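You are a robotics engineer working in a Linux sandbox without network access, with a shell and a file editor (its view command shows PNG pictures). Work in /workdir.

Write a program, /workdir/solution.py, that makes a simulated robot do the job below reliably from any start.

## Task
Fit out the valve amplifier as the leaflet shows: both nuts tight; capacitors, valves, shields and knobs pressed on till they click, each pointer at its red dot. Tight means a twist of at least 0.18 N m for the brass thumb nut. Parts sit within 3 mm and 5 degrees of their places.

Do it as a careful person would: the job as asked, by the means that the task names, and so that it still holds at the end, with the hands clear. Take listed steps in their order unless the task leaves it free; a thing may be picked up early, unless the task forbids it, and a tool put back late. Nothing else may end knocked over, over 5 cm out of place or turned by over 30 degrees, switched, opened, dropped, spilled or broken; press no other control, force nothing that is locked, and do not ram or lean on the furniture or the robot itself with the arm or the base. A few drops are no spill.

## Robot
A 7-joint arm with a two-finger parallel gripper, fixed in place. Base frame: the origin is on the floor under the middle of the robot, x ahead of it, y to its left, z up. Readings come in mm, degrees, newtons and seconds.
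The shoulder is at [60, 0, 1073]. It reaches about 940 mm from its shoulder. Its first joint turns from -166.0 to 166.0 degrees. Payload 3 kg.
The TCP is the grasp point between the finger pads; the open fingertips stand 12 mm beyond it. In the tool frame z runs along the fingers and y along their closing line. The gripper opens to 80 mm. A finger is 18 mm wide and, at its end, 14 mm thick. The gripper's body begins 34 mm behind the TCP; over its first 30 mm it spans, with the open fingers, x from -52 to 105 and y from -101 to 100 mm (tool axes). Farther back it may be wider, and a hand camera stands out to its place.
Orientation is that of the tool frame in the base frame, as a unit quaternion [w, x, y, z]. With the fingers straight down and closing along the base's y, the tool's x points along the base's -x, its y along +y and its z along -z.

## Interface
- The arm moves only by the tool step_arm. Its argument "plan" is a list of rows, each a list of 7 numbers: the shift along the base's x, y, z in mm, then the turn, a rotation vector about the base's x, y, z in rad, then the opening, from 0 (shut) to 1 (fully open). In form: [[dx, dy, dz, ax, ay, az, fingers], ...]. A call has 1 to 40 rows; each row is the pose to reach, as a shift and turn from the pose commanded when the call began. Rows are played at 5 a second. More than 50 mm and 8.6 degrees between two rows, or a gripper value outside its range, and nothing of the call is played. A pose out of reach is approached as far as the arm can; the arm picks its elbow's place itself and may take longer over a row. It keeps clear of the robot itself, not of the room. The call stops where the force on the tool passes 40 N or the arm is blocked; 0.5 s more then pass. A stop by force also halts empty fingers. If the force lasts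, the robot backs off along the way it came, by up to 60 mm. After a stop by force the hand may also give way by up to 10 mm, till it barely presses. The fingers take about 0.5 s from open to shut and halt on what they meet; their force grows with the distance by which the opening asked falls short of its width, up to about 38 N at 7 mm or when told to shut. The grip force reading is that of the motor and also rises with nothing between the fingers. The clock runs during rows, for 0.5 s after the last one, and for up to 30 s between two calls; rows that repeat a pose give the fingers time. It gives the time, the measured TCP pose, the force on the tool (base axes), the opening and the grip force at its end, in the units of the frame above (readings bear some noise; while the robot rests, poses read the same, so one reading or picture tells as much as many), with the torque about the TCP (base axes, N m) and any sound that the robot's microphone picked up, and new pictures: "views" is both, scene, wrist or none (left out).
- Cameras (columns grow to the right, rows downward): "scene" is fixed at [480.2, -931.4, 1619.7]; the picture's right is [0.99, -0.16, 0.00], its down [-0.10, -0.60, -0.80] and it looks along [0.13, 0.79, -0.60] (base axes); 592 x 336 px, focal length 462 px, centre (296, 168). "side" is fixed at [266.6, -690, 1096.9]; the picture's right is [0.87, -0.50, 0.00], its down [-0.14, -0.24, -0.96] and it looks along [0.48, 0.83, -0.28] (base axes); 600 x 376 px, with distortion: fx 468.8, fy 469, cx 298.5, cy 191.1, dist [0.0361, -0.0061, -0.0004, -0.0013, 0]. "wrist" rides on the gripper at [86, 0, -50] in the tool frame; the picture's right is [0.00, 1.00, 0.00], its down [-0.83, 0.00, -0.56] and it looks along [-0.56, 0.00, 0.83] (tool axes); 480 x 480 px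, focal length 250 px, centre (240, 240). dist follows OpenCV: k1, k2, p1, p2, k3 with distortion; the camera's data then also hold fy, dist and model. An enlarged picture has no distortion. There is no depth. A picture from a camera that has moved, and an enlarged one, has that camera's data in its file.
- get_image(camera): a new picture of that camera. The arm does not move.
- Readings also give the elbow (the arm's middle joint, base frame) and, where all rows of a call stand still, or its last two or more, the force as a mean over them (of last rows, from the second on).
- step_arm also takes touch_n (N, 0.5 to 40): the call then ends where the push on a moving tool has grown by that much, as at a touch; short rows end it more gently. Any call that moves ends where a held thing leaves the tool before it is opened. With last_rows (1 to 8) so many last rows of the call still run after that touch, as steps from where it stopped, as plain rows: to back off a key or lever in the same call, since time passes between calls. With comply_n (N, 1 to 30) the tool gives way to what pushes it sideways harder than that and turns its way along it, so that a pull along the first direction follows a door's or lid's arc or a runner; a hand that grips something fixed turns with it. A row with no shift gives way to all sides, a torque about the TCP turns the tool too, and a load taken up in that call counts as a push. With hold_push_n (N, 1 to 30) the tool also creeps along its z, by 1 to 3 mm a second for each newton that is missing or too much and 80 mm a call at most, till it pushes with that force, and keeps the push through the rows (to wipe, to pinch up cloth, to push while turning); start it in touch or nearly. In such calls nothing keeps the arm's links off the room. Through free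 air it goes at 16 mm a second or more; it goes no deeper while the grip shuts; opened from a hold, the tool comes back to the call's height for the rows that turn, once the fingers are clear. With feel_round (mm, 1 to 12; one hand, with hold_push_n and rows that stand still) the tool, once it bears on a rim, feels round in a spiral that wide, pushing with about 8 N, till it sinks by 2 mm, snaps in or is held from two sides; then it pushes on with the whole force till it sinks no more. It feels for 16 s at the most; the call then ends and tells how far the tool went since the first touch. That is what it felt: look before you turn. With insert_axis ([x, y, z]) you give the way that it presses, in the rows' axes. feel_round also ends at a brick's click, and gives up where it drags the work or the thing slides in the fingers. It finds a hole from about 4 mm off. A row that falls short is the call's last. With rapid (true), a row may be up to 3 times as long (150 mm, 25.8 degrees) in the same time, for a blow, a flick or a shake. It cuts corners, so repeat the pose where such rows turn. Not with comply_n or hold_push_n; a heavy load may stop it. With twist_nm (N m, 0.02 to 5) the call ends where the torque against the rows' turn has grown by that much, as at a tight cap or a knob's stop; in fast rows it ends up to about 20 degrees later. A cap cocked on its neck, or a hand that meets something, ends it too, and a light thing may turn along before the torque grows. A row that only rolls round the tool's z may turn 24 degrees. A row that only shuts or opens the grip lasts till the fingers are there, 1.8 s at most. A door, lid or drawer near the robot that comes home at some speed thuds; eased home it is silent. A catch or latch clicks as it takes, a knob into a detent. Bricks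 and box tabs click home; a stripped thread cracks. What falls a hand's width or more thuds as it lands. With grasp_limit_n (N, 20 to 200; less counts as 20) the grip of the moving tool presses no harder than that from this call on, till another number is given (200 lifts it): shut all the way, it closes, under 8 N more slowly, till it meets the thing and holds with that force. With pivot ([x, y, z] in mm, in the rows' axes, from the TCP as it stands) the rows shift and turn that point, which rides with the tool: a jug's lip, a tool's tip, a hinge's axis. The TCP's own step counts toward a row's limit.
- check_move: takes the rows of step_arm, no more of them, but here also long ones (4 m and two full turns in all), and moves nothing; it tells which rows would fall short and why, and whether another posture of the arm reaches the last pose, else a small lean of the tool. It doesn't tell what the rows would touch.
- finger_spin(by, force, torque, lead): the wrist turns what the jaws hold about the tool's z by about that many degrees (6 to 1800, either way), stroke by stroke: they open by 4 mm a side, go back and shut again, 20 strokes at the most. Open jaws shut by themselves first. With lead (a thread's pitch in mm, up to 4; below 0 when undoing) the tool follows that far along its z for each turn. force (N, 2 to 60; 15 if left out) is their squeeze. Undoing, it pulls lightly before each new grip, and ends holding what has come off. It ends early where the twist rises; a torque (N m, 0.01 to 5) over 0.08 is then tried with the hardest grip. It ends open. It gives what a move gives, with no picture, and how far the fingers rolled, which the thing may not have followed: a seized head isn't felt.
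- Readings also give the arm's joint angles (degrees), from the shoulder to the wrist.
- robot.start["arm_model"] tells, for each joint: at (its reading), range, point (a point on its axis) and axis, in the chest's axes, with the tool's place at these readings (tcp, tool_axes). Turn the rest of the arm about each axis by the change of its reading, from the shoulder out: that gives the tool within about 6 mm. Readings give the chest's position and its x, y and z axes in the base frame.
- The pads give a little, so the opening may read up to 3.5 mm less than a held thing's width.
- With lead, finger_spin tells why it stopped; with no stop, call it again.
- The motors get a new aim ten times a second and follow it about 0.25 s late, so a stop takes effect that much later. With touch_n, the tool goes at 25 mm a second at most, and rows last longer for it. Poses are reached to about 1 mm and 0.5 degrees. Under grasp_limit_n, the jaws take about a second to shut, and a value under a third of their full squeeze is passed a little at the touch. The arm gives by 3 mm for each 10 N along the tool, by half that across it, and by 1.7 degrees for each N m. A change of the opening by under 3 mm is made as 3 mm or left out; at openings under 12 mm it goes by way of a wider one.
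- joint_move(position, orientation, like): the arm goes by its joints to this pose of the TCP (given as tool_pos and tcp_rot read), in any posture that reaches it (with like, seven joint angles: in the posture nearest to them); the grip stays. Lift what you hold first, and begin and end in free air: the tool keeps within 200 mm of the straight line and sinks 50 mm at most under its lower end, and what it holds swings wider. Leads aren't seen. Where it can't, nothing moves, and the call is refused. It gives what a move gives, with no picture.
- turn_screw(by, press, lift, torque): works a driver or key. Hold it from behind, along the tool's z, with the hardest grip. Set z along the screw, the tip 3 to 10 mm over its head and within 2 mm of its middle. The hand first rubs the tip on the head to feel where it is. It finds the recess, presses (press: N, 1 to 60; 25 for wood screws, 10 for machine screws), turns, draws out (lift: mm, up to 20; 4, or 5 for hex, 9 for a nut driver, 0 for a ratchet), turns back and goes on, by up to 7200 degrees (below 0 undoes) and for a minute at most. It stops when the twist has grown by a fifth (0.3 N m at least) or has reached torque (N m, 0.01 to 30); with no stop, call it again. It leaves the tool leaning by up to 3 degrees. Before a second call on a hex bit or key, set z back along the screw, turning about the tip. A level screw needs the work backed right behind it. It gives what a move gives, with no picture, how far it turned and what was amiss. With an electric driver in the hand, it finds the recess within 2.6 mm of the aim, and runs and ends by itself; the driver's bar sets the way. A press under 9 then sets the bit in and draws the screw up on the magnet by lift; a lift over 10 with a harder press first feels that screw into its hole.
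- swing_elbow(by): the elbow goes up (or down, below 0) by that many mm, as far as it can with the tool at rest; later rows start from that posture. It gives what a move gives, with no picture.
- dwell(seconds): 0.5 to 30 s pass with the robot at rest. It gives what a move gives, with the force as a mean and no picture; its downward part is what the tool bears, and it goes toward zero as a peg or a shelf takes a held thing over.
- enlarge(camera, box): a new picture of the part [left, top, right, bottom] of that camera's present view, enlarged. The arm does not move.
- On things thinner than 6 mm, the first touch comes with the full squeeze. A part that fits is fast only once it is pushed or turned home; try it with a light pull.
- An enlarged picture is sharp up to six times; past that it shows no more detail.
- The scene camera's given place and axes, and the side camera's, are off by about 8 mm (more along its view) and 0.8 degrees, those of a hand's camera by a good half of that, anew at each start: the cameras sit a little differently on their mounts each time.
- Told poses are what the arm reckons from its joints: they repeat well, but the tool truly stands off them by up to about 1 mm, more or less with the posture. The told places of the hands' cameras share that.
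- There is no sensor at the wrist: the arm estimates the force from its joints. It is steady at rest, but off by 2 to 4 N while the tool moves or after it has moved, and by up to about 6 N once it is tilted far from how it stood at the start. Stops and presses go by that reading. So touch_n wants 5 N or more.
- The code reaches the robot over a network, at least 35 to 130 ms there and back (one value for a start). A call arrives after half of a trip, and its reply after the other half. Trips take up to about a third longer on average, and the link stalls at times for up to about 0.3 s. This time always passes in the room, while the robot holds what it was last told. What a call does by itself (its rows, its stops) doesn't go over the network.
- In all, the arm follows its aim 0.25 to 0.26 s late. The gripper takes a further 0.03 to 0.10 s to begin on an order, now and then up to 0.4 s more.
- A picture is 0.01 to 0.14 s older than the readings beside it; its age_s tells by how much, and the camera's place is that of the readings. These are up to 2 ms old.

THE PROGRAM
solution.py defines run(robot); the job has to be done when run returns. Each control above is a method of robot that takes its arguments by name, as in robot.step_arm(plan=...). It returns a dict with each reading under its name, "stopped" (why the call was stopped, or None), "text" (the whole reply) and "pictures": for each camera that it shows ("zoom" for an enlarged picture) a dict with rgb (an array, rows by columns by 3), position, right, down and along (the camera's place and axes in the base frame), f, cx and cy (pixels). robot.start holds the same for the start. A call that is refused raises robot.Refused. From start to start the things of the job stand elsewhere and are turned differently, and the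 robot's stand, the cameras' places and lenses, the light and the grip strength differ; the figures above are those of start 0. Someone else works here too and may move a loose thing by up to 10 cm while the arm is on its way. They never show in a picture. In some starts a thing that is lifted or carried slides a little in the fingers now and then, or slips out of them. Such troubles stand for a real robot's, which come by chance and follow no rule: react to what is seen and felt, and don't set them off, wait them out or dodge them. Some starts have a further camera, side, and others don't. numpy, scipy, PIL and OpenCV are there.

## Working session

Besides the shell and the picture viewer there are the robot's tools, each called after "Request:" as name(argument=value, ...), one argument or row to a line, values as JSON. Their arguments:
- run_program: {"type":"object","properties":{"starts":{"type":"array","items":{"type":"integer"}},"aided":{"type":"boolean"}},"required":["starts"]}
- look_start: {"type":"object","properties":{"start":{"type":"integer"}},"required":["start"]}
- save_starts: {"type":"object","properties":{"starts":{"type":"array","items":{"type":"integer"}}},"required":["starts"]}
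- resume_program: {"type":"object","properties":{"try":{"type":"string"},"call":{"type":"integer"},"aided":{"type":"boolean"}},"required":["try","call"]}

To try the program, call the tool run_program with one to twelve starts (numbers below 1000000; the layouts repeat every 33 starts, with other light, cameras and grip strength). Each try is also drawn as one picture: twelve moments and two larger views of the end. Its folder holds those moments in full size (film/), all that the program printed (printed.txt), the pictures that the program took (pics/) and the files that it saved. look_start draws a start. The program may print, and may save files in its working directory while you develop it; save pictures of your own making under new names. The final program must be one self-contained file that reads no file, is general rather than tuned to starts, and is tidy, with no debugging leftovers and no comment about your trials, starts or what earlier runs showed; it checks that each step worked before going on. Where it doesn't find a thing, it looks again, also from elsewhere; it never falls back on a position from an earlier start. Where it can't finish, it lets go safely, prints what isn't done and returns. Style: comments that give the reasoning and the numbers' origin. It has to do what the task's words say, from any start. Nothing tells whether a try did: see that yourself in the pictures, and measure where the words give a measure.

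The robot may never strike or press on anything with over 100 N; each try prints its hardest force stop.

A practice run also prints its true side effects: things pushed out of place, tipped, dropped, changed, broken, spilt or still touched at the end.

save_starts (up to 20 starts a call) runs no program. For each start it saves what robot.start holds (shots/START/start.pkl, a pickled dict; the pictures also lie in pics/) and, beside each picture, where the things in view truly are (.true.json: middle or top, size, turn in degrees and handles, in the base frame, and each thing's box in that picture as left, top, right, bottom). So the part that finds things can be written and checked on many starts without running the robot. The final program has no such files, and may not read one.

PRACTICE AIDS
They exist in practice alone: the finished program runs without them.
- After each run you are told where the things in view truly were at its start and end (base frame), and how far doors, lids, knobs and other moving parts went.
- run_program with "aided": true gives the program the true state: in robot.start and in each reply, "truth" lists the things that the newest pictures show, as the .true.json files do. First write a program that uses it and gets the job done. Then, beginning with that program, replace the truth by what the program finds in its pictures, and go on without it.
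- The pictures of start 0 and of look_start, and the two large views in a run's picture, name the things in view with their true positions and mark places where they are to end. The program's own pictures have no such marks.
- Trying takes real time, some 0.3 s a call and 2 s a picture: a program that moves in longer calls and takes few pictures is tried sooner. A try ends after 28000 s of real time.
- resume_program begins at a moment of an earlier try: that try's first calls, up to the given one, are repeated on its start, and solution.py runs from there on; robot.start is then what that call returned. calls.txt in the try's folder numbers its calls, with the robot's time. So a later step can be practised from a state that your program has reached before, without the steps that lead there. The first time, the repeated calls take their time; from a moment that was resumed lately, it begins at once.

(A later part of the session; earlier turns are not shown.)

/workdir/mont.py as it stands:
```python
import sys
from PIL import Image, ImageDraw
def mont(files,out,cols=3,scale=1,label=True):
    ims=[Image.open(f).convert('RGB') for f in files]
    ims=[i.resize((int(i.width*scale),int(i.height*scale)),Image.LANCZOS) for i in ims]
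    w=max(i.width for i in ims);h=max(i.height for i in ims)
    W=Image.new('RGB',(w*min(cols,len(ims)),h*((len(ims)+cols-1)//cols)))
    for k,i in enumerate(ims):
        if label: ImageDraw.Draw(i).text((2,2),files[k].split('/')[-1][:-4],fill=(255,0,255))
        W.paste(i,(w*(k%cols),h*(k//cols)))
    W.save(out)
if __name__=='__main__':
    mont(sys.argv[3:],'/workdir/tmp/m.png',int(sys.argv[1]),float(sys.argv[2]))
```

Request:
run_program(
  starts=[34,35,36,37,38,39,40,41,42,43,44,45],
  aided=true,
)

```text
start 34: the program ran to its end; ended at 39 s after 11 calls; force stops 0; side effects: none; picture: runs/013_start34/film.png
truly, at the start (base frame, mm): amplifier chassis middle [612.0, 171.0, 794.0], turned -90.0 degrees; ring transformer middle [698.0, -93.0, 763.0], turned -83.0 degrees; clamp disc middle [618.0, -103.0, 749.0], turned -83.0 degrees; ring transformer middle [710.0, -197.0, 763.0], turned -83.0 degrees; clamp disc middle [630.0, -206.0, 749.0], turned -83.0 degrees; small valve middle [566.0, 548.0, 773.0], turned -89.0 degrees; valve shield middle [498.0, 547.0, 776.0], turned -89.0 degrees; small valve middle [568.0, 476.0, 773.0], turned -89.0 degrees; valve shield middle [500.0, 475.0, 776.0], turned -89.0 degrees; small valve middle [569.0, 404.0, 773.0], turned -89.0 degrees; valve shield middle [501.0, 403.0, 776.0], turned -89.0 degrees; rectifier valve middle [634.0, 550.0, 791.0], turned -89.0 degrees; power valve middle [636.0, 478.0, 786.0], turned -89.0 degrees; power valve middle [637.0, 406.0, 786.0], turned -89.0 degrees; can capacitor middle [702.0, 551.0, 770.0], turned -89.0 degrees; can capacitor middle [705.0, 407.0, 770.0], turned -89.0 degrees
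truly, at the end (base frame, mm): amplifier chassis middle [612.0, 171.0, 794.0], turned -90.0 degrees; ring transformer middle [698.0, -93.0, 763.0], turned -83.0 degrees; clamp disc middle [618.0, -103.0, 749.0], turned -83.0 degrees; ring transformer middle [710.0, -197.0, 763.0], turned -83.0 degrees; clamp disc middle [630.0, -206.0, 749.0], turned -83.0 degrees; small valve middle [566.0, 548.0, 773.0], turned -89.0 degrees; valve shield middle [498.0, 547.0, 776.0], turned -89.0 degrees; small valve middle [568.0, 476.0, 773.0], turned -89.0 degrees; valve shield middle [500.0, 475.0, 776.0], turned -89.0 degrees; small valve middle [569.0, 404.0, 773.0], turned -89.0 degrees; valve shield middle [501.0, 403.0, 776.0], turned -89.0 degrees; rectifier valve middle [634.0, 550.0, 791.0], turned -89.0 degrees; power valve middle [636.0, 478.0, 786.0], turned -89.0 degrees; power valve middle [637.0, 406.0, 786.0], turned -89.0 degrees; can capacitor middle [702.0, 551.0, 770.0], turned -89.0 degrees; can capacitor middle [705.0, 407.0, 770.0], turned -89.0 degrees
s [ 609.  100. 1150.] [608.4, 100.0, 1149.6] [17.6, -0.8, -7.2, 107.8, -0.1, 73.0, 10.4] None
c [621. 171. 969.] [621.9, 170.8, 969.3] [20.3, 13.3, -3.5, 117.0, 1.0, 49.7, 16.2] None
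c [630. 104. 966.] [629.6, 103.6, 965.9] [14.7, 14.6, -9.8, 115.8, 26.8, 56.7, 63.9] None
c [573. 171. 946.] [572.8, 171.2, 946.7] [23.9, 4.0, -6.2, 140.8, -18.8, 16.9, 34.8] None
c [612. 241. 966.] [611.9, 240.3, 965.0] [25.9, 21.1, 2.6, 105.1, -20.2, 65.3, -51.3] None
c [603. 171. 969.] [602.9, 172.0, 969.4] [5.1, 10.7, 12.7, 121.1, -2.7, 48.2, -160.3] None
c [533. 171. 909.] [532.5, 170.5, 909.7] [11.8, 4.9, 2.3, 146.3, -56.1, 7.6, -111.6] None
r [ 612.  472. 1008.] [612.5, 471.6, 1007.7] [34.0, 36.0, 8.9, 76.2, -5.6, 68.2, -46.8] None
r [ 593.  491. 1008.] [592.4, 491.4, 1007.1] [45.6, 35.2, -4.0, 77.4, 2.5, 67.3, 41.5] None
t [ 593. -149. 1008.] [593.0, -149.5, 1008.0] [9.5, 5.4, -25.5, 122.2, 2.6, 52.8, -17.5] None
t [ 609. -130. 1008.] [608.7, -129.8, 1007.9] [19.9, 8.0, -34.0, 119.9, 5.5, 53.8, 62.8] None

start 35: the program crashed; ended at 0 s after 1 calls; force stops 0; side effects: none; picture: runs/013_start35/film.png
truly, at the start (base frame, mm): amplifier chassis middle [667.0, 13.0, 794.0], turned -90.0 degrees; ring transformer middle [755.0, -248.0, 763.0], turned -92.0 degrees; clamp disc middle [676.0, -245.0, 749.0], turned -92.0 degrees; ring transformer middle [752.0, -352.0, 763.0], turned -92.0 degrees; clamp disc middle [672.0, -349.0, 749.0], turned -92.0 degrees; small valve middle [616.0, 402.0, 773.0], turned -90.0 degrees; valve shield middle [548.0, 402.0, 776.0], turned -90.0 degrees; small valve middle [616.0, 330.0, 773.0], turned -90.0 degrees; valve shield middle [548.0, 330.0, 776.0], turned -90.0 degrees; small valve middle [616.0, 258.0, 773.0], turned -90.0 degrees; valve shield middle [548.0, 258.0, 776.0], turned -90.0 degrees; rectifier valve middle [684.0, 402.0, 791.0], turned -90.0 degrees; power valve middle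 [684.0, 330.0, 786.0], turned -90.0 degrees; power valve middle [684.0, 258.0, 786.0], turned -90.0 degrees; can capacitor middle [752.0, 402.0, 770.0], turned -90.0 degrees; can capacitor middle [752.0, 258.0, 770.0], turned -90.0 degrees
truly, at the end (base frame, mm): amplifier chassis middle [667.0, 13.0, 794.0], turned -90.0 degrees; ring transformer middle [755.0, -248.0, 763.0], turned -92.0 degrees; clamp disc middle [676.0, -245.0, 749.0], turned -92.0 degrees; ring transformer middle [752.0, -352.0, 763.0], turned -92.0 degrees; clamp disc middle [672.0, -349.0, 749.0], turned -92.0 degrees; small valve middle [616.0, 402.0, 773.0], turned -90.0 degrees; valve shield middle [548.0, 402.0, 776.0], turned -90.0 degrees; small valve middle [616.0, 330.0, 773.0], turned -90.0 degrees; valve shield middle [548.0, 330.0, 776.0], turned -90.0 degrees; small valve middle [616.0, 258.0, 773.0], turned -90.0 degrees; valve shield middle [548.0, 258.0, 776.0], turned -90.0 degrees; rectifier valve middle [684.0, 402.0, 791.0], turned -90.0 degrees; power valve middle [684.0, 330.0, 786.0], turned -90.0 degrees; power valve middle [684.0, 258.0, 786.0], turned -90.0 degrees; can capacitor middle [752.0, 402.0, 770.0], turned -90.0 degrees; can capacitor middle [752.0, 258.0, 770.0], turned -90.0 degrees
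Traceback (most recent call last):
  File "solution.py", line 16, in run
    look('s',[660,100,792],0,0,430)
    ~~~~^^^^^^^^^^^^^^^^^^^^^^^^^^^
  File "solution.py", line 13, in look
    r=a.go(p,yaw,tilt,hold=3,views='wrist')
  File "<string>", line 48, in go
Refused: 1.00125 is not a number from 0 to 1

start 36: the program crashed; ended at 0 s after 1 calls; force stops 0; side effects: none; picture: runs/013_start36/film.png
truly, at the start (base frame, mm): amplifier chassis middle [673.0, 158.0, 794.0], turned -93.0 degrees; ring transformer middle [731.0, -133.0, 763.0], turned -98.0 degrees; clamp disc middle [652.0, -122.0, 749.0], turned -98.0 degrees; ring transformer middle [717.0, -236.0, 763.0], turned -98.0 degrees; clamp disc middle [638.0, -225.0, 749.0], turned -98.0 degrees; small valve middle [616.0, 552.0, 773.0], turned -90.0 degrees; valve shield middle [548.0, 552.0, 776.0], turned -90.0 degrees; small valve middle [616.0, 480.0, 773.0], turned -90.0 degrees; valve shield middle [548.0, 480.0, 776.0], turned -90.0 degrees; small valve middle [616.0, 408.0, 773.0], turned -90.0 degrees; valve shield middle [548.0, 408.0, 776.0], turned -90.0 degrees; rectifier valve middle [684.0, 552.0, 791.0], turned -90.0 degrees; power valve middle [684.0, 480.0, 786.0], turned -90.0 degrees; power valve middle [684.0, 408.0, 786.0], turned -90.0 degrees; can capacitor middle [752.0, 552.0, 770.0], turned -90.0 degrees; can capacitor middle [752.0, 408.0, 770.0], turned -90.0 degrees
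truly, at the end (base frame, mm): amplifier chassis middle [673.0, 158.0, 794.0], turned -93.0 degrees; ring transformer middle [731.0, -133.0, 763.0], turned -98.0 degrees; clamp disc middle [652.0, -122.0, 749.0], turned -98.0 degrees; ring transformer middle [717.0, -236.0, 763.0], turned -98.0 degrees; clamp disc middle [638.0, -225.0, 749.0], turned -98.0 degrees; small valve middle [616.0, 552.0, 773.0], turned -90.0 degrees; valve shield middle [548.0, 552.0, 776.0], turned -90.0 degrees; small valve middle [616.0, 480.0, 773.0], turned -90.0 degrees; valve shield middle [548.0, 480.0, 776.0], turned -90.0 degrees; small valve middle [616.0, 408.0, 773.0], turned -90.0 degrees; valve shield middle [548.0, 408.0, 776.0], turned -90.0 degrees; rectifier valve middle [684.0, 552.0, 791.0], turned -90.0 degrees; power valve middle [684.0, 480.0, 786.0], turned -90.0 degrees; power valve middle [684.0, 408.0, 786.0], turned -90.0 degrees; can capacitor middle [752.0, 552.0, 770.0], turned -90.0 degrees; can capacitor middle [752.0, 408.0, 770.0], turned -90.0 degrees
Traceback (most recent call last):
  File "solution.py", line 16, in run
    look('s',[660,100,792],0,0,430)
    ~~~~^^^^^^^^^^^^^^^^^^^^^^^^^^^
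  File "solution.py", line 13, in look
    r=a.go(p,yaw,tilt,hold=3,views='wrist')
  File "<string>", line 48, in go
Refused: 1.00125 is not a number from 0 to 1

start 37: the program ran to its end; ended at 39 s after 11 calls; force stops 0; side effects: none; picture: runs/013_start37/film.png
truly, at the start (base frame, mm): amplifier chassis middle [679.0, 170.0, 794.0], turned -89.0 degrees; ring transformer middle [739.0, -113.0, 763.0], turned -88.0 degrees; clamp disc middle [659.0, -115.0, 749.0], turned -88.0 degrees; ring transformer middle [742.0, -217.0, 763.0], turned -88.0 degrees; clamp disc middle [662.0, -219.0, 749.0], turned -88.0 degrees; small valve middle [616.0, 552.0, 773.0], turned -90.0 degrees; valve shield middle [548.0, 552.0, 776.0], turned -90.0 degrees; small valve middle [616.0, 480.0, 773.0], turned -90.0 degrees; valve shield middle [548.0, 480.0, 776.0], turned -90.0 degrees; small valve middle [616.0, 408.0, 773.0], turned -90.0 degrees; valve shield middle [548.0, 408.0, 776.0], turned -90.0 degrees; rectifier valve middle [684.0, 552.0, 791.0], turned -90.0 degrees; power valve middle [684.0, 480.0, 786.0], turned -90.0 degrees; power valve middle [684.0, 408.0, 786.0], turned -90.0 degrees; can capacitor middle [752.0, 552.0, 770.0], turned -90.0 degrees; can capacitor middle [752.0, 408.0, 770.0], turned -90.0 degrees
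truly, at the end (base frame, mm): amplifier chassis middle [679.0, 170.0, 794.0], turned -89.0 degrees; ring transformer middle [739.0, -113.0, 763.0], turned -88.0 degrees; clamp disc middle [659.0, -115.0, 749.0], turned -88.0 degrees; ring transformer middle [742.0, -217.0, 763.0], turned -88.0 degrees; clamp disc middle [662.0, -219.0, 749.0], turned -88.0 degrees; small valve middle [616.0, 552.0, 773.0], turned -90.0 degrees; valve shield middle [548.0, 552.0, 776.0], turned -90.0 degrees; small valve middle [616.0, 480.0, 773.0], turned -90.0 degrees; valve shield middle [548.0, 480.0, 776.0], turned -90.0 degrees; small valve middle [616.0, 408.0, 773.0], turned -90.0 degrees; valve shield middle [548.0, 408.0, 776.0], turned -90.0 degrees; rectifier valve middle [684.0, 552.0, 791.0], turned -90.0 degrees; power valve middle [684.0, 480.0, 786.0], turned -90.0 degrees; power valve middle [684.0, 408.0, 786.0], turned -90.0 degrees; can capacitor middle [752.0, 552.0, 770.0], turned -90.0 degrees; can capacitor middle [752.0, 408.0, 770.0], turned -90.0 degrees
s [ 609.  100. 1150.] [608.9, 100.5, 1149.4] [18.6, -0.8, -8.3, 107.9, 0.0, 72.8, 10.5] None
c [688. 170. 969.] [688.0, 169.7, 969.1] [19.8, 23.6, -5.3, 101.7, 2.7, 55.0, 13.1] None
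c [697. 103. 966.] [697.7, 102.4, 966.0] [14.6, 25.6, -11.7, 99.4, 27.7, 62.6, 64.6] None
c [640. 170. 946.] [639.3, 170.0, 946.1] [26.9, 13.0, -10.5, 128.7, -10.3, 20.0, 26.1] None
c [679. 240. 966.] [678.8, 239.8, 965.7] [21.8, 31.1, 4.9, 89.4, -21.6, 70.0, -54.4] None
c [670. 170. 969.] [669.8, 170.2, 969.4] [-4.7, 22.0, 22.3, 106.1, -10.5, 53.7, -157.5] None
c [600. 170. 909.] [599.7, 169.7, 909.2] [6.3, 13.0, 7.1, 136.0, -46.0, 9.6, -123.0] None
r [ 679.  471. 1008.] [679.3, 471.0, 1008.1] [32.5, 51.4, 9.5, 49.8, -7.4, 79.4, -50.4] None
r [ 660.  490. 1008.] [659.2, 489.8, 1007.7] [40.7, 49.3, -2.7, 53.2, 2.1, 77.6, 38.3] None
t [ 660. -150. 1008.] [660.2, -150.4, 1007.7] [5.3, 16.5, -20.9, 107.6, 7.0, 57.1, -18.4] None
t [ 676. -131. 1008.] [675.7, -130.4, 1008.1] [14.3, 19.4, -29.0, 104.9, 10.9, 58.4, 61.1] None

start 38: the program ran to its end; ended at 40 s after 11 calls; force stops 0; side effects: none; picture: runs/013_start38/film.png
truly, at the start (base frame, mm): amplifier chassis middle [601.0, 64.0, 794.0], turned -93.0 degrees; ring transformer middle [684.0, -222.0, 763.0], turned -92.0 degrees; clamp disc middle [604.0, -219.0, 749.0], turned -92.0 degrees; ring transformer middle [680.0, -326.0, 763.0], turned -92.0 degrees; clamp disc middle [600.0, -323.0, 749.0], turned -92.0 degrees; small valve middle [572.0, 454.0, 773.0], turned -92.0 degrees; valve shield middle [504.0, 457.0, 776.0], turned -92.0 degrees; small valve middle [569.0, 382.0, 773.0], turned -92.0 degrees; valve shield middle [501.0, 385.0, 776.0], turned -92.0 degrees; small valve middle [566.0, 310.0, 773.0], turned -92.0 degrees; valve shield middle [498.0, 313.0, 776.0], turned -92.0 degrees; rectifier valve middle [640.0, 452.0, 791.0], turned -92.0 degrees; power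 valve middle [637.0, 380.0, 786.0], turned -92.0 degrees; power valve middle [634.0, 308.0, 786.0], turned -92.0 degrees; can capacitor middle [707.0, 449.0, 770.0], turned -92.0 degrees; can capacitor middle [702.0, 306.0, 770.0], turned -92.0 degrees
truly, at the end (base frame, mm): amplifier chassis middle [601.0, 64.0, 794.0], turned -93.0 degrees; ring transformer middle [684.0, -222.0, 763.0], turned -92.0 degrees; clamp disc middle [604.0, -219.0, 749.0], turned -92.0 degrees; ring transformer middle [680.0, -326.0, 763.0], turned -92.0 degrees; clamp disc middle [600.0, -323.0, 749.0], turned -92.0 degrees; small valve middle [572.0, 454.0, 773.0], turned -92.0 degrees; valve shield middle [504.0, 457.0, 776.0], turned -92.0 degrees; small valve middle [569.0, 382.0, 773.0], turned -92.0 degrees; valve shield middle [501.0, 385.0, 776.0], turned -92.0 degrees; small valve middle [566.0, 310.0, 773.0], turned -92.0 degrees; valve shield middle [498.0, 313.0, 776.0], turned -92.0 degrees; rectifier valve middle [640.0, 452.0, 791.0], turned -92.0 degrees; power valve middle [637.0, 380.0, 786.0], turned -92.0 degrees; power valve middle [634.0, 308.0, 786.0], turned -92.0 degrees; can capacitor middle [707.0, 449.0, 770.0], turned -92.0 degrees; can capacitor middle [702.0, 306.0, 770.0], turned -92.0 degrees
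s [ 609.  100. 1150.] [609.0, 100.3, 1149.5] [22.7, -0.7, -12.3, 107.7, -0.1, 73.0, 10.5] None
c [610.  64. 969.] [610.3, 63.9, 969.4] [19.5, 8.4, -13.1, 124.1, 2.6, 47.7, 4.8] None
c [619.  -3. 966.] [618.9, -3.7, 965.7] [16.3, 14.1, -22.8, 116.9, 27.6, 61.0, 52.8] None
c [562.  64. 946.] [561.6, 64.3, 946.1] [24.6, -1.1, -18.1, 148.3, -9.9, 13.0, 15.9] None
c [601. 134. 966.] [601.3, 133.4, 966.1] [33.9, 12.9, -15.6, 118.3, -18.5, 57.4, -60.9] None
c [592.  64. 969.] [591.9, 64.4, 968.7] [18.1, 5.4, -11.4, 128.2, 2.0, 46.2, -174.1] None
c [522.  64. 909.] [521.7, 63.6, 909.7] [14.1, 0.7, -14.3, 154.7, -47.8, -0.2, -132.4] None
r [ 601.  365. 1008.] [600.9, 365.2, 1007.7] [32.2, 21.4, 2.1, 98.8, -0.7, 60.0, -55.8] None
r [ 582.  384. 1008.] [581.3, 383.5, 1007.9] [45.4, 20.6, -10.2, 100.4, 4.3, 59.3, 33.8] None
t [ 582. -256. 1008.] [582.3, -255.9, 1008.0] [11.1, 11.8, -38.7, 116.2, 8.8, 54.6, -32.1] None
t [ 598. -237. 1008.] [597.4, -236.7, 1007.9] [21.6, 14.9, -47.9, 114.8, 13.5, 55.5, 47.0] None

start 39: the program ran to its end; ended at 39 s after 11 calls; force stops 0; side effects: none; picture: runs/013_start39/film.png
truly, at the start (base frame, mm): amplifier chassis middle [740.0, 110.0, 794.0], turned -82.0 degrees; ring transformer middle [777.0, -183.0, 763.0], turned -94.0 degrees; clamp disc middle [697.0, -177.0, 749.0], turned -94.0 degrees; ring transformer middle [769.0, -286.0, 763.0], turned -94.0 degrees; clamp disc middle [689.0, -280.0, 749.0], turned -94.0 degrees; small valve middle [666.0, 502.0, 773.0], turned -90.0 degrees; valve shield middle [598.0, 502.0, 776.0], turned -90.0 degrees; small valve middle [666.0, 430.0, 773.0], turned -90.0 degrees; valve shield middle [598.0, 430.0, 776.0], turned -90.0 degrees; small valve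 middle [666.0, 358.0, 773.0], turned -90.0 degrees; valve shield middle [598.0, 358.0, 776.0], turned -90.0 degrees; rectifier valve middle [734.0, 502.0, 791.0], turned -90.0 degrees; power valve middle [734.0, 430.0, 786.0], turned -90.0 degrees; power valve middle [734.0, 358.0, 786.0], turned -90.0 degrees; can capacitor middle [802.0, 502.0, 770.0], turned -90.0 degrees; can capacitor middle [802.0, 358.0, 770.0], turned -90.0 degrees
truly, at the end (base frame, mm): amplifier chassis middle [740.0, 110.0, 794.0], turned -82.0 degrees; ring transformer middle [777.0, -183.0, 763.0], turned -94.0 degrees; clamp disc middle [697.0, -177.0, 749.0], turned -94.0 degrees; ring transformer middle [769.0, -286.0, 763.0], turned -94.0 degrees; clamp disc middle [689.0, -280.0, 749.0], turned -94.0 degrees; small valve middle [666.0, 502.0, 773.0], turned -90.0 degrees; valve shield middle [598.0, 502.0, 776.0], turned -90.0 degrees; small valve middle [666.0, 430.0, 773.0], turned -90.0 degrees; valve shield middle [598.0, 430.0, 776.0], turned -90.0 degrees; small valve middle [666.0, 358.0, 773.0], turned -90.0 degrees; valve shield middle [598.0, 358.0, 776.0], turned -90.0 degrees; rectifier valve middle [734.0, 502.0, 791.0], turned -90.0 degrees; power valve middle [734.0, 430.0, 786.0], turned -90.0 degrees; power valve middle [734.0, 358.0, 786.0], turned -90.0 degrees; can capacitor middle [802.0, 502.0, 770.0], turned -90.0 degrees; can capacitor middle [802.0, 358.0, 770.0], turned -90.0 degrees
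s [ 609.  100. 1150.] [608.7, 100.6, 1149.2] [4.5, -0.7, 5.8, 107.8, 0.0, 72.9, 10.2] None
c [749. 110. 969.] [749.4, 110.3, 969.2] [5.2, 31.9, 4.8, 88.3, -2.9, 59.8, 10.6] None
c [758.  43. 966.] [758.5, 42.2, 966.6] [0.4, 36.1, -2.2, 81.7, 21.8, 69.6, 64.9] None
c [701. 110. 946.] [700.5, 110.2, 945.8] [7.9, 19.2, 1.7, 119.4, -9.9, 21.9, 18.1] None
c [740. 180. 966.] [740.1, 179.2, 965.5] [9.0, 38.3, 14.2, 79.0, -28.7, 73.1, -58.7] None
c [731. 110. 969.] [730.6, 110.2, 969.4] [-19.0, 33.1, 34.4, 93.2, -21.1, 60.2, -158.0] None
c [661. 110. 909.] [660.9, 110.4, 909.1] [-14.8, 20.2, 21.5, 127.6, -45.9, 11.8, -133.0] None
r [ 740.  411. 1008.] [737.6, 409.7, 1007.4] [27.0, 63.6, 14.1, 28.3, -12.6, 89.2, -56.2] None
r [ 721.  430. 1008.] [722.6, 430.9, 1008.3] [35.8, 58.1, -7.1, 37.7, 6.1, 84.3, 31.2] None
t [ 721. -210. 1008.] [720.4, -210.3, 1007.3] [-1.4, 30.1, -20.2, 87.6, 10.9, 64.1, -23.7] None
t [ 737. -191. 1008.] [737.3, -191.0, 1008.3] [7.8, 34.6, -30.9, 83.3, 18.7, 67.3, 53.9] None

start 40: the program ran to its end; ended at 39 s after 11 calls; force stops 0; side effects: none; picture: runs/013_start40/film.png
truly, at the start (base frame, mm): amplifier chassis middle [712.0, 106.0, 794.0], turned -84.0 degrees; ring transformer middle [798.0, -158.0, 763.0], turned -90.0 degrees; clamp disc middle [718.0, -158.0, 749.0], turned -90.0 degrees; ring transformer middle [798.0, -262.0, 763.0], turned -90.0 degrees; clamp disc middle [718.0, -262.0, 749.0], turned -90.0 degrees; small valve middle [662.0, 501.0, 773.0], turned -89.0 degrees; valve shield middle [594.0, 499.0, 776.0], turned -89.0 degrees; small valve middle [663.0, 429.0, 773.0], turned -89.0 degrees; valve shield middle [595.0, 427.0, 776.0], turned -89.0 degrees; small valve middle [665.0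, 357.0, 773.0], turned -89.0 degrees; valve shield middle [597.0, 355.0, 776.0], turned -89.0 degrees; rectifier valve middle [730.0, 502.0, 791.0], turned -89.0 degrees; power valve middle [731.0, 430.0, 786.0], turned -89.0 degrees; power valve middle [733.0, 358.0, 786.0], turned -89.0 degrees; can capacitor middle [798.0, 504.0, 770.0], turned -89.0 degrees; can capacitor middle [801.0, 360.0, 770.0], turned -89.0 degrees
truly, at the end (base frame, mm): amplifier chassis middle [712.0, 106.0, 794.0], turned -84.0 degrees; ring transformer middle [798.0, -158.0, 763.0], turned -90.0 degrees; clamp disc middle [718.0, -158.0, 749.0], turned -90.0 degrees; ring transformer middle [798.0, -262.0, 763.0], turned -90.0 degrees; clamp disc middle [718.0, -262.0, 749.0], turned -90.0 degrees; small valve middle [662.0, 501.0, 773.0], turned -89.0 degrees; valve shield middle [594.0, 499.0, 776.0], turned -89.0 degrees; small valve middle [663.0, 429.0, 773.0], turned -89.0 degrees; valve shield middle [595.0, 427.0, 776.0], turned -89.0 degrees; small valve middle [665.0, 357.0, 773.0], turned -89.0 degrees; valve shield middle [597.0, 355.0, 776.0], turned -89.0 degrees; rectifier valve middle [730.0, 502.0, 791.0], turned -89.0 degrees; power valve middle [731.0, 430.0, 786.0], turned -89.0 degrees; power valve middle [733.0, 358.0, 786.0], turned -89.0 degrees; can capacitor middle [798.0, 504.0, 770.0], turned -89.0 degrees; can capacitor middle [801.0, 360.0, 770.0], turned -89.0 degrees
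s [ 609.  100. 1150.] [608.6, 100.0, 1149.0] [2.0, -0.8, 8.3, 107.9, 0.2, 72.9, 10.2] None
c [721. 106. 969.] [721.6, 105.9, 969.8] [3.0, 26.8, 7.1, 96.6, -3.8, 56.8, 11.4] None
c [730.  39. 966.] [730.0, 39.1, 965.9] [-1.1, 30.8, -0.3, 90.4, 21.2, 66.5, 63.7] None
c [673. 106. 946.] [672.7, 105.3, 946.1] [6.0, 15.2, 3.5, 125.4, -11.7, 20.1, 19.3] None
c [712. 176. 966.] [711.7, 176.1, 965.5] [7.0, 33.1, 16.1, 87.7, -29.0, 70.5, -56.4] None
c [703. 106. 969.] [702.9, 106.7, 969.4] [-23.0, 28.6, 37.3, 100.9, -20.4, 57.2, -157.9] None
c [633. 106. 909.] [632.5, 105.2, 908.8] [-16.3, 16.5, 22.0, 132.8, -49.2, 10.1, -129.4] None
r [ 712.  407. 1008.] [712.2, 407.0, 1007.6] [19.8, 48.8, 21.9, 56.8, -16.7, 76.8, -51.5] None
r [ 693.  426. 1008.] [692.9, 426.1, 1008.1] [29.0, 45.5, 8.3, 60.1, -6.3, 74.7, 36.4] None
t [ 693. -214. 1008.] [692.7, -214.3, 1008.4] [-13.8, 24.3, -5.8, 94.4, 2.6, 61.8, -20.5] None
t [ 709. -195. 1008.] [708.9, -195.0, 1007.5] [-2.9, 26.9, -16.6, 91.7, 8.3, 62.9, 58.5] None

start 41: the program ran to its end; ended at 39 s after 11 calls; force stops 0; side effects: none; picture: runs/013_start41/film.png
truly, at the start (base frame, mm): amplifier chassis middle [656.0, 157.0, 794.0], turned -86.0 degrees; ring transformer middle [748.0, -108.0, 763.0], turned -90.0 degrees; clamp disc middle [668.0, -108.0, 749.0], turned -90.0 degrees; ring transformer middle [748.0, -212.0, 763.0], turned -90.0 degrees; clamp disc middle [668.0, -212.0, 749.0], turned -90.0 degrees; small valve middle [616.0, 552.0, 773.0], turned -90.0 degrees; valve shield middle [548.0, 552.0, 776.0], turned -90.0 degrees; small valve middle [616.0, 480.0, 773.0], turned -90.0 degrees; valve shield middle [548.0, 480.0, 776.0], turned -90.0 degrees; small valve middle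 [616.0, 408.0, 773.0], turned -90.0 degrees; valve shield middle [548.0, 408.0, 776.0], turned -90.0 degrees; rectifier valve middle [684.0, 552.0, 791.0], turned -90.0 degrees; power valve middle [684.0, 480.0, 786.0], turned -90.0 degrees; power valve middle [684.0, 408.0, 786.0], turned -90.0 degrees; can capacitor middle [752.0, 552.0, 770.0], turned -90.0 degrees; can capacitor middle [752.0, 408.0, 770.0], turned -90.0 degrees
truly, at the end (base frame, mm): amplifier chassis middle [656.0, 157.0, 794.0], turned -86.0 degrees; ring transformer middle [748.0, -108.0, 763.0], turned -90.0 degrees; clamp disc middle [668.0, -108.0, 749.0], turned -90.0 degrees; ring transformer middle [748.0, -212.0, 763.0], turned -90.0 degrees; clamp disc middle [668.0, -212.0, 749.0], turned -90.0 degrees; small valve middle [616.0, 552.0, 773.0], turned -90.0 degrees; valve shield middle [548.0, 552.0, 776.0], turned -90.0 degrees; small valve middle [616.0, 480.0, 773.0], turned -90.0 degrees; valve shield middle [548.0, 480.0, 776.0], turned -90.0 degrees; small valve middle [616.0, 408.0, 773.0], turned -90.0 degrees; valve shield middle [548.0, 408.0, 776.0], turned -90.0 degrees; rectifier valve middle [684.0, 552.0, 791.0], turned -90.0 degrees; power valve middle [684.0, 480.0, 786.0], turned -90.0 degrees; power valve middle [684.0, 408.0, 786.0], turned -90.0 degrees; can capacitor middle [752.0, 552.0, 770.0], turned -90.0 degrees; can capacitor middle [752.0, 408.0, 770.0], turned -90.0 degrees
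s [ 609.  100. 1150.] [608.7, 100.0, 1149.6] [9.9, -0.7, 0.5, 107.8, 0.0, 73.0, 10.3] None
c [665. 157. 969.] [665.1, 157.2, 969.2] [12.3, 19.3, 2.4, 108.1, -1.0, 52.6, 15.2] None
c [674.  90. 966.] [674.0, 89.6, 966.2] [7.5, 21.2, -4.4, 105.6, 24.6, 60.1, 64.5] None
c [617. 157. 946.] [617.3, 156.8, 946.1] [16.6, 9.3, -1.4, 133.9, -15.1, 17.8, 28.8] None
c [656. 227. 966.] [656.5, 226.8, 965.7] [15.5, 27.0, 11.9, 96.4, -25.3, 68.5, -51.6] None
c [647. 157. 969.] [646.1, 157.3, 969.3] [-10.7, 18.4, 27.4, 112.1, -10.5, 52.3, -158.1] None
c [577. 157. 909.] [576.5, 156.8, 909.1] [0.3, 10.1, 11.4, 140.1, -52.8, 8.6, -117.8] None
r [ 656.  458. 1008.] [655.8, 457.1, 1007.3] [28.1, 42.5, 14.6, 66.2, -10.4, 72.2, -48.0] None
r [ 637.  477. 1008.] [637.5, 477.7, 1008.3] [38.8, 41.4, 1.2, 66.6, -0.7, 72.0, 39.8] None
t [ 637. -163. 1008.] [636.3, -163.1, 1007.8] [-0.1, 12.8, -16.6, 112.1, 4.5, 55.8, -19.0] None
t [ 653. -144. 1008.] [652.1, -144.1, 1007.7] [11.0, 15.5, -26.4, 109.7, 8.3, 56.6, 60.8] None

start 42: the program crashed; ended at 0 s after 1 calls; force stops 0; side effects: none; picture: runs/013_start42/film.png
truly, at the start (base frame, mm): amplifier chassis middle [591.0, 213.0, 794.0], turned -97.0 degrees; ring transformer middle [683.0, -78.0, 763.0], turned -90.0 degrees; clamp disc middle [603.0, -78.0, 749.0], turned -90.0 degrees; ring transformer middle [683.0, -182.0, 763.0], turned -90.0 degrees; clamp disc middle [603.0, -182.0, 749.0], turned -90.0 degrees; small valve middle [566.0, 602.0, 773.0], turned -90.0 degrees; valve shield middle [498.0, 602.0, 776.0], turned -90.0 degrees; small valve middle [566.0, 530.0, 773.0], turned -90.0 degrees; valve shield middle [498.0, 530.0, 776.0], turned -90.0 degrees; small valve middle [566.0,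 458.0, 773.0], turned -90.0 degrees; valve shield middle [498.0, 458.0, 776.0], turned -90.0 degrees; rectifier valve middle [634.0, 602.0, 791.0], turned -90.0 degrees; power valve middle [634.0, 530.0, 786.0], turned -90.0 degrees; power valve middle [634.0, 458.0, 786.0], turned -90.0 degrees; can capacitor middle [702.0, 602.0, 770.0], turned -90.0 degrees; can capacitor middle [702.0, 458.0, 770.0], turned -90.0 degrees
truly, at the end (base frame, mm): amplifier chassis middle [591.0, 213.0, 794.0], turned -97.0 degrees; ring transformer middle [683.0, -78.0, 763.0], turned -90.0 degrees; clamp disc middle [603.0, -78.0, 749.0], turned -90.0 degrees; ring transformer middle [683.0, -182.0, 763.0], turned -90.0 degrees; clamp disc middle [603.0, -182.0, 749.0], turned -90.0 degrees; small valve middle [566.0, 602.0, 773.0], turned -90.0 degrees; valve shield middle [498.0, 602.0, 776.0], turned -90.0 degrees; small valve middle [566.0, 530.0, 773.0], turned -90.0 degrees; valve shield middle [498.0, 530.0, 776.0], turned -90.0 degrees; small valve middle [566.0, 458.0, 773.0], turned -90.0 degrees; valve shield middle [498.0, 458.0, 776.0], turned -90.0 degrees; rectifier valve middle [634.0, 602.0, 791.0], turned -90.0 degrees; power valve middle [634.0, 530.0, 786.0], turned -90.0 degrees; power valve middle [634.0, 458.0, 786.0], turned -90.0 degrees; can capacitor middle [702.0, 602.0, 770.0], turned -90.0 degrees; can capacitor middle [702.0, 458.0, 770.0], turned -90.0 degrees
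Traceback (most recent call last):
  File "solution.py", line 16, in run
    look('s',[660,100,792],0,0,430)
    ~~~~^^^^^^^^^^^^^^^^^^^^^^^^^^^
  File "solution.py", line 13, in look
    r=a.go(p,yaw,tilt,hold=3,views='wrist')
  File "<string>", line 48, in go
Refused: 1.0025 is not a number from 0 to 1

start 43: the program ran to its end; ended at 39 s after 11 calls; force stops 0; side effects: none; picture: runs/013_start43/film.png
truly, at the start (base frame, mm): amplifier chassis middle [685.0, 110.0, 794.0], turned -84.0 degrees; ring transformer middle [760.0, -157.0, 763.0], turned -85.0 degrees; clamp disc middle [681.0, -164.0, 749.0], turned -85.0 degrees; ring transformer middle [769.0, -260.0, 763.0], turned -85.0 degrees; clamp disc middle [690.0, -267.0, 749.0], turned -85.0 degrees; small valve middle [616.0, 502.0, 773.0], turned -90.0 degrees; valve shield middle [548.0, 502.0, 776.0], turned -90.0 degrees; small valve middle [616.0, 430.0, 773.0], turned -90.0 degrees; valve shield middle [548.0, 430.0, 776.0], turned -90.0 degrees; small valve middle [616.0, 358.0, 773.0], turned -90.0 degrees; valve shield middle [548.0, 358.0, 776.0], turned -90.0 degrees; rectifier valve middle [684.0, 502.0, 791.0], turned -90.0 degrees; power valve middle [684.0, 430.0, 786.0], turned -90.0 degrees; power valve middle [684.0, 358.0, 786.0], turned -90.0 degrees; can capacitor middle [752.0, 502.0, 770.0], turned -90.0 degrees; can capacitor middle [752.0, 358.0, 770.0], turned -90.0 degrees
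truly, at the end (base frame, mm): amplifier chassis middle [685.0, 110.0, 794.0], turned -84.0 degrees; ring transformer middle [760.0, -157.0, 763.0], turned -85.0 degrees; clamp disc middle [681.0, -164.0, 749.0], turned -85.0 degrees; ring transformer middle [769.0, -260.0, 763.0], turned -85.0 degrees; clamp disc middle [690.0, -267.0, 749.0], turned -85.0 degrees; small valve middle [616.0, 502.0, 773.0], turned -90.0 degrees; valve shield middle [548.0, 502.0, 776.0], turned -90.0 degrees; small valve middle [616.0, 430.0, 773.0], turned -90.0 degrees; valve shield middle [548.0, 430.0, 776.0], turned -90.0 degrees; small valve middle [616.0, 358.0, 773.0], turned -90.0 degrees; valve shield middle [548.0, 358.0, 776.0], turned -90.0 degrees; rectifier valve middle [684.0, 502.0, 791.0], turned -90.0 degrees; power valve middle [684.0, 430.0, 786.0], turned -90.0 degrees; power valve middle [684.0, 358.0, 786.0], turned -90.0 degrees; can capacitor middle [752.0, 502.0, 770.0], turned -90.0 degrees; can capacitor middle [752.0, 358.0, 770.0], turned -90.0 degrees
s [ 609.  100. 1150.] [608.8, 100.4, 1149.3] [17.0, -0.7, -6.6, 107.8, -0.1, 73.0, 10.5] None
c [694. 110. 969.] [695.1, 109.8, 969.2] [15.2, 22.5, -6.0, 103.4, 2.8, 54.3, 8.1] None
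c [703.  43. 966.] [702.2, 42.4, 965.5] [9.8, 26.4, -12.5, 98.0, 27.1, 65.0, 59.6] None
c [646. 110. 946.] [645.5, 109.9, 946.7] [18.5, 11.6, -7.9, 130.7, -6.3, 18.4, 16.8] None
c [685. 180. 966.] [685.2, 179.7, 965.2] [18.7, 27.8, 2.5, 95.0, -21.6, 66.3, -58.8] None
c [676. 110. 969.] [676.6, 110.2, 969.8] [-7.5, 20.3, 19.1, 108.0, -7.8, 52.8, -164.8] None
c [606. 110. 909.] [605.1, 109.8, 908.7] [2.8, 11.8, 4.0, 139.0, -40.1, 5.9, -134.4] None
r [ 685.  411. 1008.] [684.8, 410.9, 1008.1] [27.5, 41.3, 9.0, 67.3, -6.3, 71.8, -53.8] None
r [ 666.  430. 1008.] [666.1, 429.8, 1007.4] [39.7, 39.8, -6.5, 69.7, 4.5, 70.6, 33.5] None
t [ 666. -210. 1008.] [665.2, -210.1, 1008.4] [2.6, 20.8, -24.3, 102.0, 10.0, 59.3, -25.8] None
t [ 682. -191. 1008.] [682.0, -190.6, 1007.6] [12.5, 24.5, -33.9, 99.3, 15.3, 60.8, 53.7] None

start 44: the program ran to its end; ended at 40 s after 11 calls; force stops 0; side effects: none; picture: runs/013_start44/film.png
truly, at the start (base frame, mm): amplifier chassis middle [591.0, 70.0, 794.0], turned -88.0 degrees; ring transformer middle [676.0, -204.0, 763.0], turned -83.0 degrees; clamp disc middle [596.0, -213.0, 749.0], turned -83.0 degrees; ring transformer middle [688.0, -308.0, 763.0], turned -83.0 degrees; clamp disc middle [608.0, -317.0, 749.0], turned -83.0 degrees; small valve middle [566.0, 452.0, 773.0], turned -90.0 degrees; valve shield middle [498.0, 452.0, 776.0], turned -90.0 degrees; small valve middle [566.0, 380.0, 773.0], turned -90.0 degrees; valve shield middle [498.0, 380.0, 776.0], turned -90.0 degrees; small valve middle [566.0, 308.0, 773.0], turned -90.0 degrees; valve shield middle [498.0, 308.0, 776.0], turned -90.0 degrees; rectifier valve middle [634.0, 452.0, 791.0], turned -90.0 degrees; power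 valve middle [634.0, 380.0, 786.0], turned -90.0 degrees; power valve middle [634.0, 308.0, 786.0], turned -90.0 degrees; can capacitor middle [702.0, 452.0, 770.0], turned -90.0 degrees; can capacitor middle [702.0, 308.0, 770.0], turned -90.0 degrees
truly, at the end (base frame, mm): amplifier chassis middle [591.0, 70.0, 794.0], turned -88.0 degrees; ring transformer middle [676.0, -204.0, 763.0], turned -83.0 degrees; clamp disc middle [596.0, -213.0, 749.0], turned -83.0 degrees; ring transformer middle [688.0, -308.0, 763.0], turned -83.0 degrees; clamp disc middle [608.0, -317.0, 749.0], turned -83.0 degrees; small valve middle [566.0, 452.0, 773.0], turned -90.0 degrees; valve shield middle [498.0, 452.0, 776.0], turned -90.0 degrees; small valve middle [566.0, 380.0, 773.0], turned -90.0 degrees; valve shield middle [498.0, 380.0, 776.0], turned -90.0 degrees; small valve middle [566.0, 308.0, 773.0], turned -90.0 degrees; valve shield middle [498.0, 308.0, 776.0], turned -90.0 degrees; rectifier valve middle [634.0, 452.0, 791.0], turned -90.0 degrees; power valve middle [634.0, 380.0, 786.0], turned -90.0 degrees; power valve middle [634.0, 308.0, 786.0], turned -90.0 degrees; can capacitor middle [702.0, 452.0, 770.0], turned -90.0 degrees; can capacitor middle [702.0, 308.0, 770.0], turned -90.0 degrees
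s [ 609.  100. 1150.] [608.3, 100.1, 1149.2] [24.1, -0.8, -13.7, 107.9, -0.2, 72.9, 10.5] None
c [600.  70. 969.] [600.6, 69.9, 969.7] [21.3, 7.0, -14.1, 126.0, 2.3, 47.2, 5.7] None
c [609.   3. 966.] [609.6, 3.3, 965.8] [14.6, 12.0, -20.1, 119.4, 26.7, 59.4, 53.6] None
c [552.  70. 946.] [551.6, 70.2, 946.4] [22.2, -2.5, -15.4, 149.8, -14.9, 13.0, 20.8] None
c [591. 140. 966.] [590.9, 139.6, 965.4] [35.0, 11.9, -15.8, 119.7, -18.4, 57.6, -59.1] None
c [582.  70. 969.] [581.7, 70.0, 969.9] [20.8, 3.9, -13.2, 130.0, 1.4, 46.0, -173.6] None
c [512.  70. 909.] [511.4, 69.8, 908.0] [12.9, 0.0, -13.2, 155.3, -54.6, 0.0, -125.4] None
r [ 591.  371. 1008.] [591.1, 370.4, 1008.0] [31.8, 20.3, 3.5, 100.6, -1.5, 58.9, -54.2] None
r [ 572.  390. 1008.] [571.3, 390.1, 1007.8] [42.4, 19.7, -5.7, 101.6, 2.4, 58.7, 35.7] None
t [ 572. -250. 1008.] [572.8, -249.9, 1008.3] [9.4, 9.6, -36.6, 118.3, 6.9, 54.4, -31.0] None
t [ 588. -231. 1008.] [587.3, -231.2, 1007.3] [16.3, 11.4, -41.6, 117.3, 9.3, 54.6, 49.9] None

start 45: the program ran to its end; ended at 40 s after 11 calls; force stops 0; side effects: none; picture: runs/013_start45/film.png
truly, at the start (base frame, mm): amplifier chassis middle [692.0, 97.0, 794.0], turned -92.0 degrees; ring transformer middle [803.0, -159.0, 763.0], turned -88.0 degrees; clamp disc middle [723.0, -161.0, 749.0], turned -88.0 degrees; ring transformer middle [806.0, -263.0, 763.0], turned -88.0 degrees; clamp disc middle [726.0, -265.0, 749.0], turned -88.0 degrees; small valve middle [664.0, 502.0, 773.0], turned -89.0 degrees; valve shield middle [596.0, 501.0, 776.0], turned -89.0 degrees; small valve middle [665.0, 430.0, 773.0], turned -89.0 degrees; valve shield middle [597.0, 429.0, 776.0], turned -89.0 degrees; small valve middle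 [665.0, 358.0, 773.0], turned -89.0 degrees; valve shield middle [597.0, 357.0, 776.0], turned -89.0 degrees; rectifier valve middle [732.0, 502.0, 791.0], turned -89.0 degrees; power valve middle [733.0, 430.0, 786.0], turned -89.0 degrees; power valve middle [733.0, 358.0, 786.0], turned -89.0 degrees; can capacitor middle [800.0, 503.0, 770.0], turned -89.0 degrees; can capacitor middle [801.0, 359.0, 770.0], turned -89.0 degrees
truly, at the end (base frame, mm): amplifier chassis middle [692.0, 97.0, 794.0], turned -92.0 degrees; ring transformer middle [803.0, -159.0, 763.0], turned -88.0 degrees; clamp disc middle [723.0, -161.0, 749.0], turned -88.0 degrees; ring transformer middle [806.0, -263.0, 763.0], turned -88.0 degrees; clamp disc middle [726.0, -265.0, 749.0], turned -88.0 degrees; small valve middle [664.0, 502.0, 773.0], turned -89.0 degrees; valve shield middle [596.0, 501.0, 776.0], turned -89.0 degrees; small valve middle [665.0, 430.0, 773.0], turned -89.0 degrees; valve shield middle [597.0, 429.0, 776.0], turned -89.0 degrees; small valve middle [665.0, 358.0, 773.0], turned -89.0 degrees; valve shield middle [597.0, 357.0, 776.0], turned -89.0 degrees; rectifier valve middle [732.0, 502.0, 791.0], turned -89.0 degrees; power valve middle [733.0, 430.0, 786.0], turned -89.0 degrees; power valve middle [733.0, 358.0, 786.0], turned -89.0 degrees; can capacitor middle [800.0, 503.0, 770.0], turned -89.0 degrees; can capacitor middle [801.0, 359.0, 770.0], turned -89.0 degrees
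s [ 609.  100. 1150.] [609.0, 100.3, 1149.7] [0.9, -0.7, 9.4, 107.7, 0.1, 73.1, 10.3] None
c [701.  97. 969.] [701.1, 96.3, 969.5] [1.4, 23.2, 8.0, 102.4, -3.8, 54.7, 11.0] None
c [710.  30. 966.] [710.6, 29.6, 965.6] [-2.5, 27.3, 0.4, 95.9, 21.1, 64.7, 62.3] None
c [653.  97. 946.] [652.1, 97.6, 946.6] [4.6, 12.2, 4.2, 129.9, -12.1, 18.4, 19.4] None
c [692. 167. 966.] [692.4, 166.7, 965.3] [5.8, 29.5, 16.5, 93.5, -28.6, 68.7, -55.9] None
c [683.  97. 969.] [682.2, 96.5, 969.6] [-24.7, 24.3, 36.9, 106.6, -17.1, 54.7, -160.3] None
c [613.  97. 909.] [613.4, 97.7, 908.8] [-15.6, 13.7, 20.3, 136.7, -49.2, 8.3, -129.1] None
r [ 692.  398. 1008.] [691.5, 397.3, 1007.9] [17.6, 42.6, 22.5, 67.6, -15.9, 72.8, -51.0] None
r [ 673.  417. 1008.] [672.7, 416.9, 1007.5] [28.6, 39.5, 8.3, 70.4, -5.7, 70.4, 37.1] None
t [ 673. -223. 1008.] [672.6, -223.1, 1007.9] [-13.1, 21.3, -7.8, 99.3, 3.3, 59.5, -21.9] None
t [ 689. -204. 1008.] [688.5, -203.6, 1008.1] [-2.7, 23.7, -17.7, 96.6, 8.3, 61.1, 56.6] None
```

```bash
cd /workdir; ls runs/013_start34/pics; f=""; for s in 34 37 38 39 40 41 43 44 45; do l=($(ls runs/013_start$s/pics/*_wrist.png)); f="$f ${l[2]} ${l[9]} ${l[10]}"; done; python3 mont.py 6 0.55 $f
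```

```text
000_scene.json
000_scene.png
000_side.json
000_side.png
000_wrist.json
000_wrist.png
001_wrist.json
001_wrist.png
002_wrist.json
002_wrist.png
003_wrist.json
003_wrist.png
005_wrist.json
005_wrist.png
006_wrist.json
006_wrist.png
008_wrist.json
008_wrist.png
009_wrist.json
009_wrist.png
011_wrist.json
011_wrist.png
012_wrist.json
012_wrist.png
014_wrist.json
014_wrist.png
015_wrist.json
015_wrist.png
```

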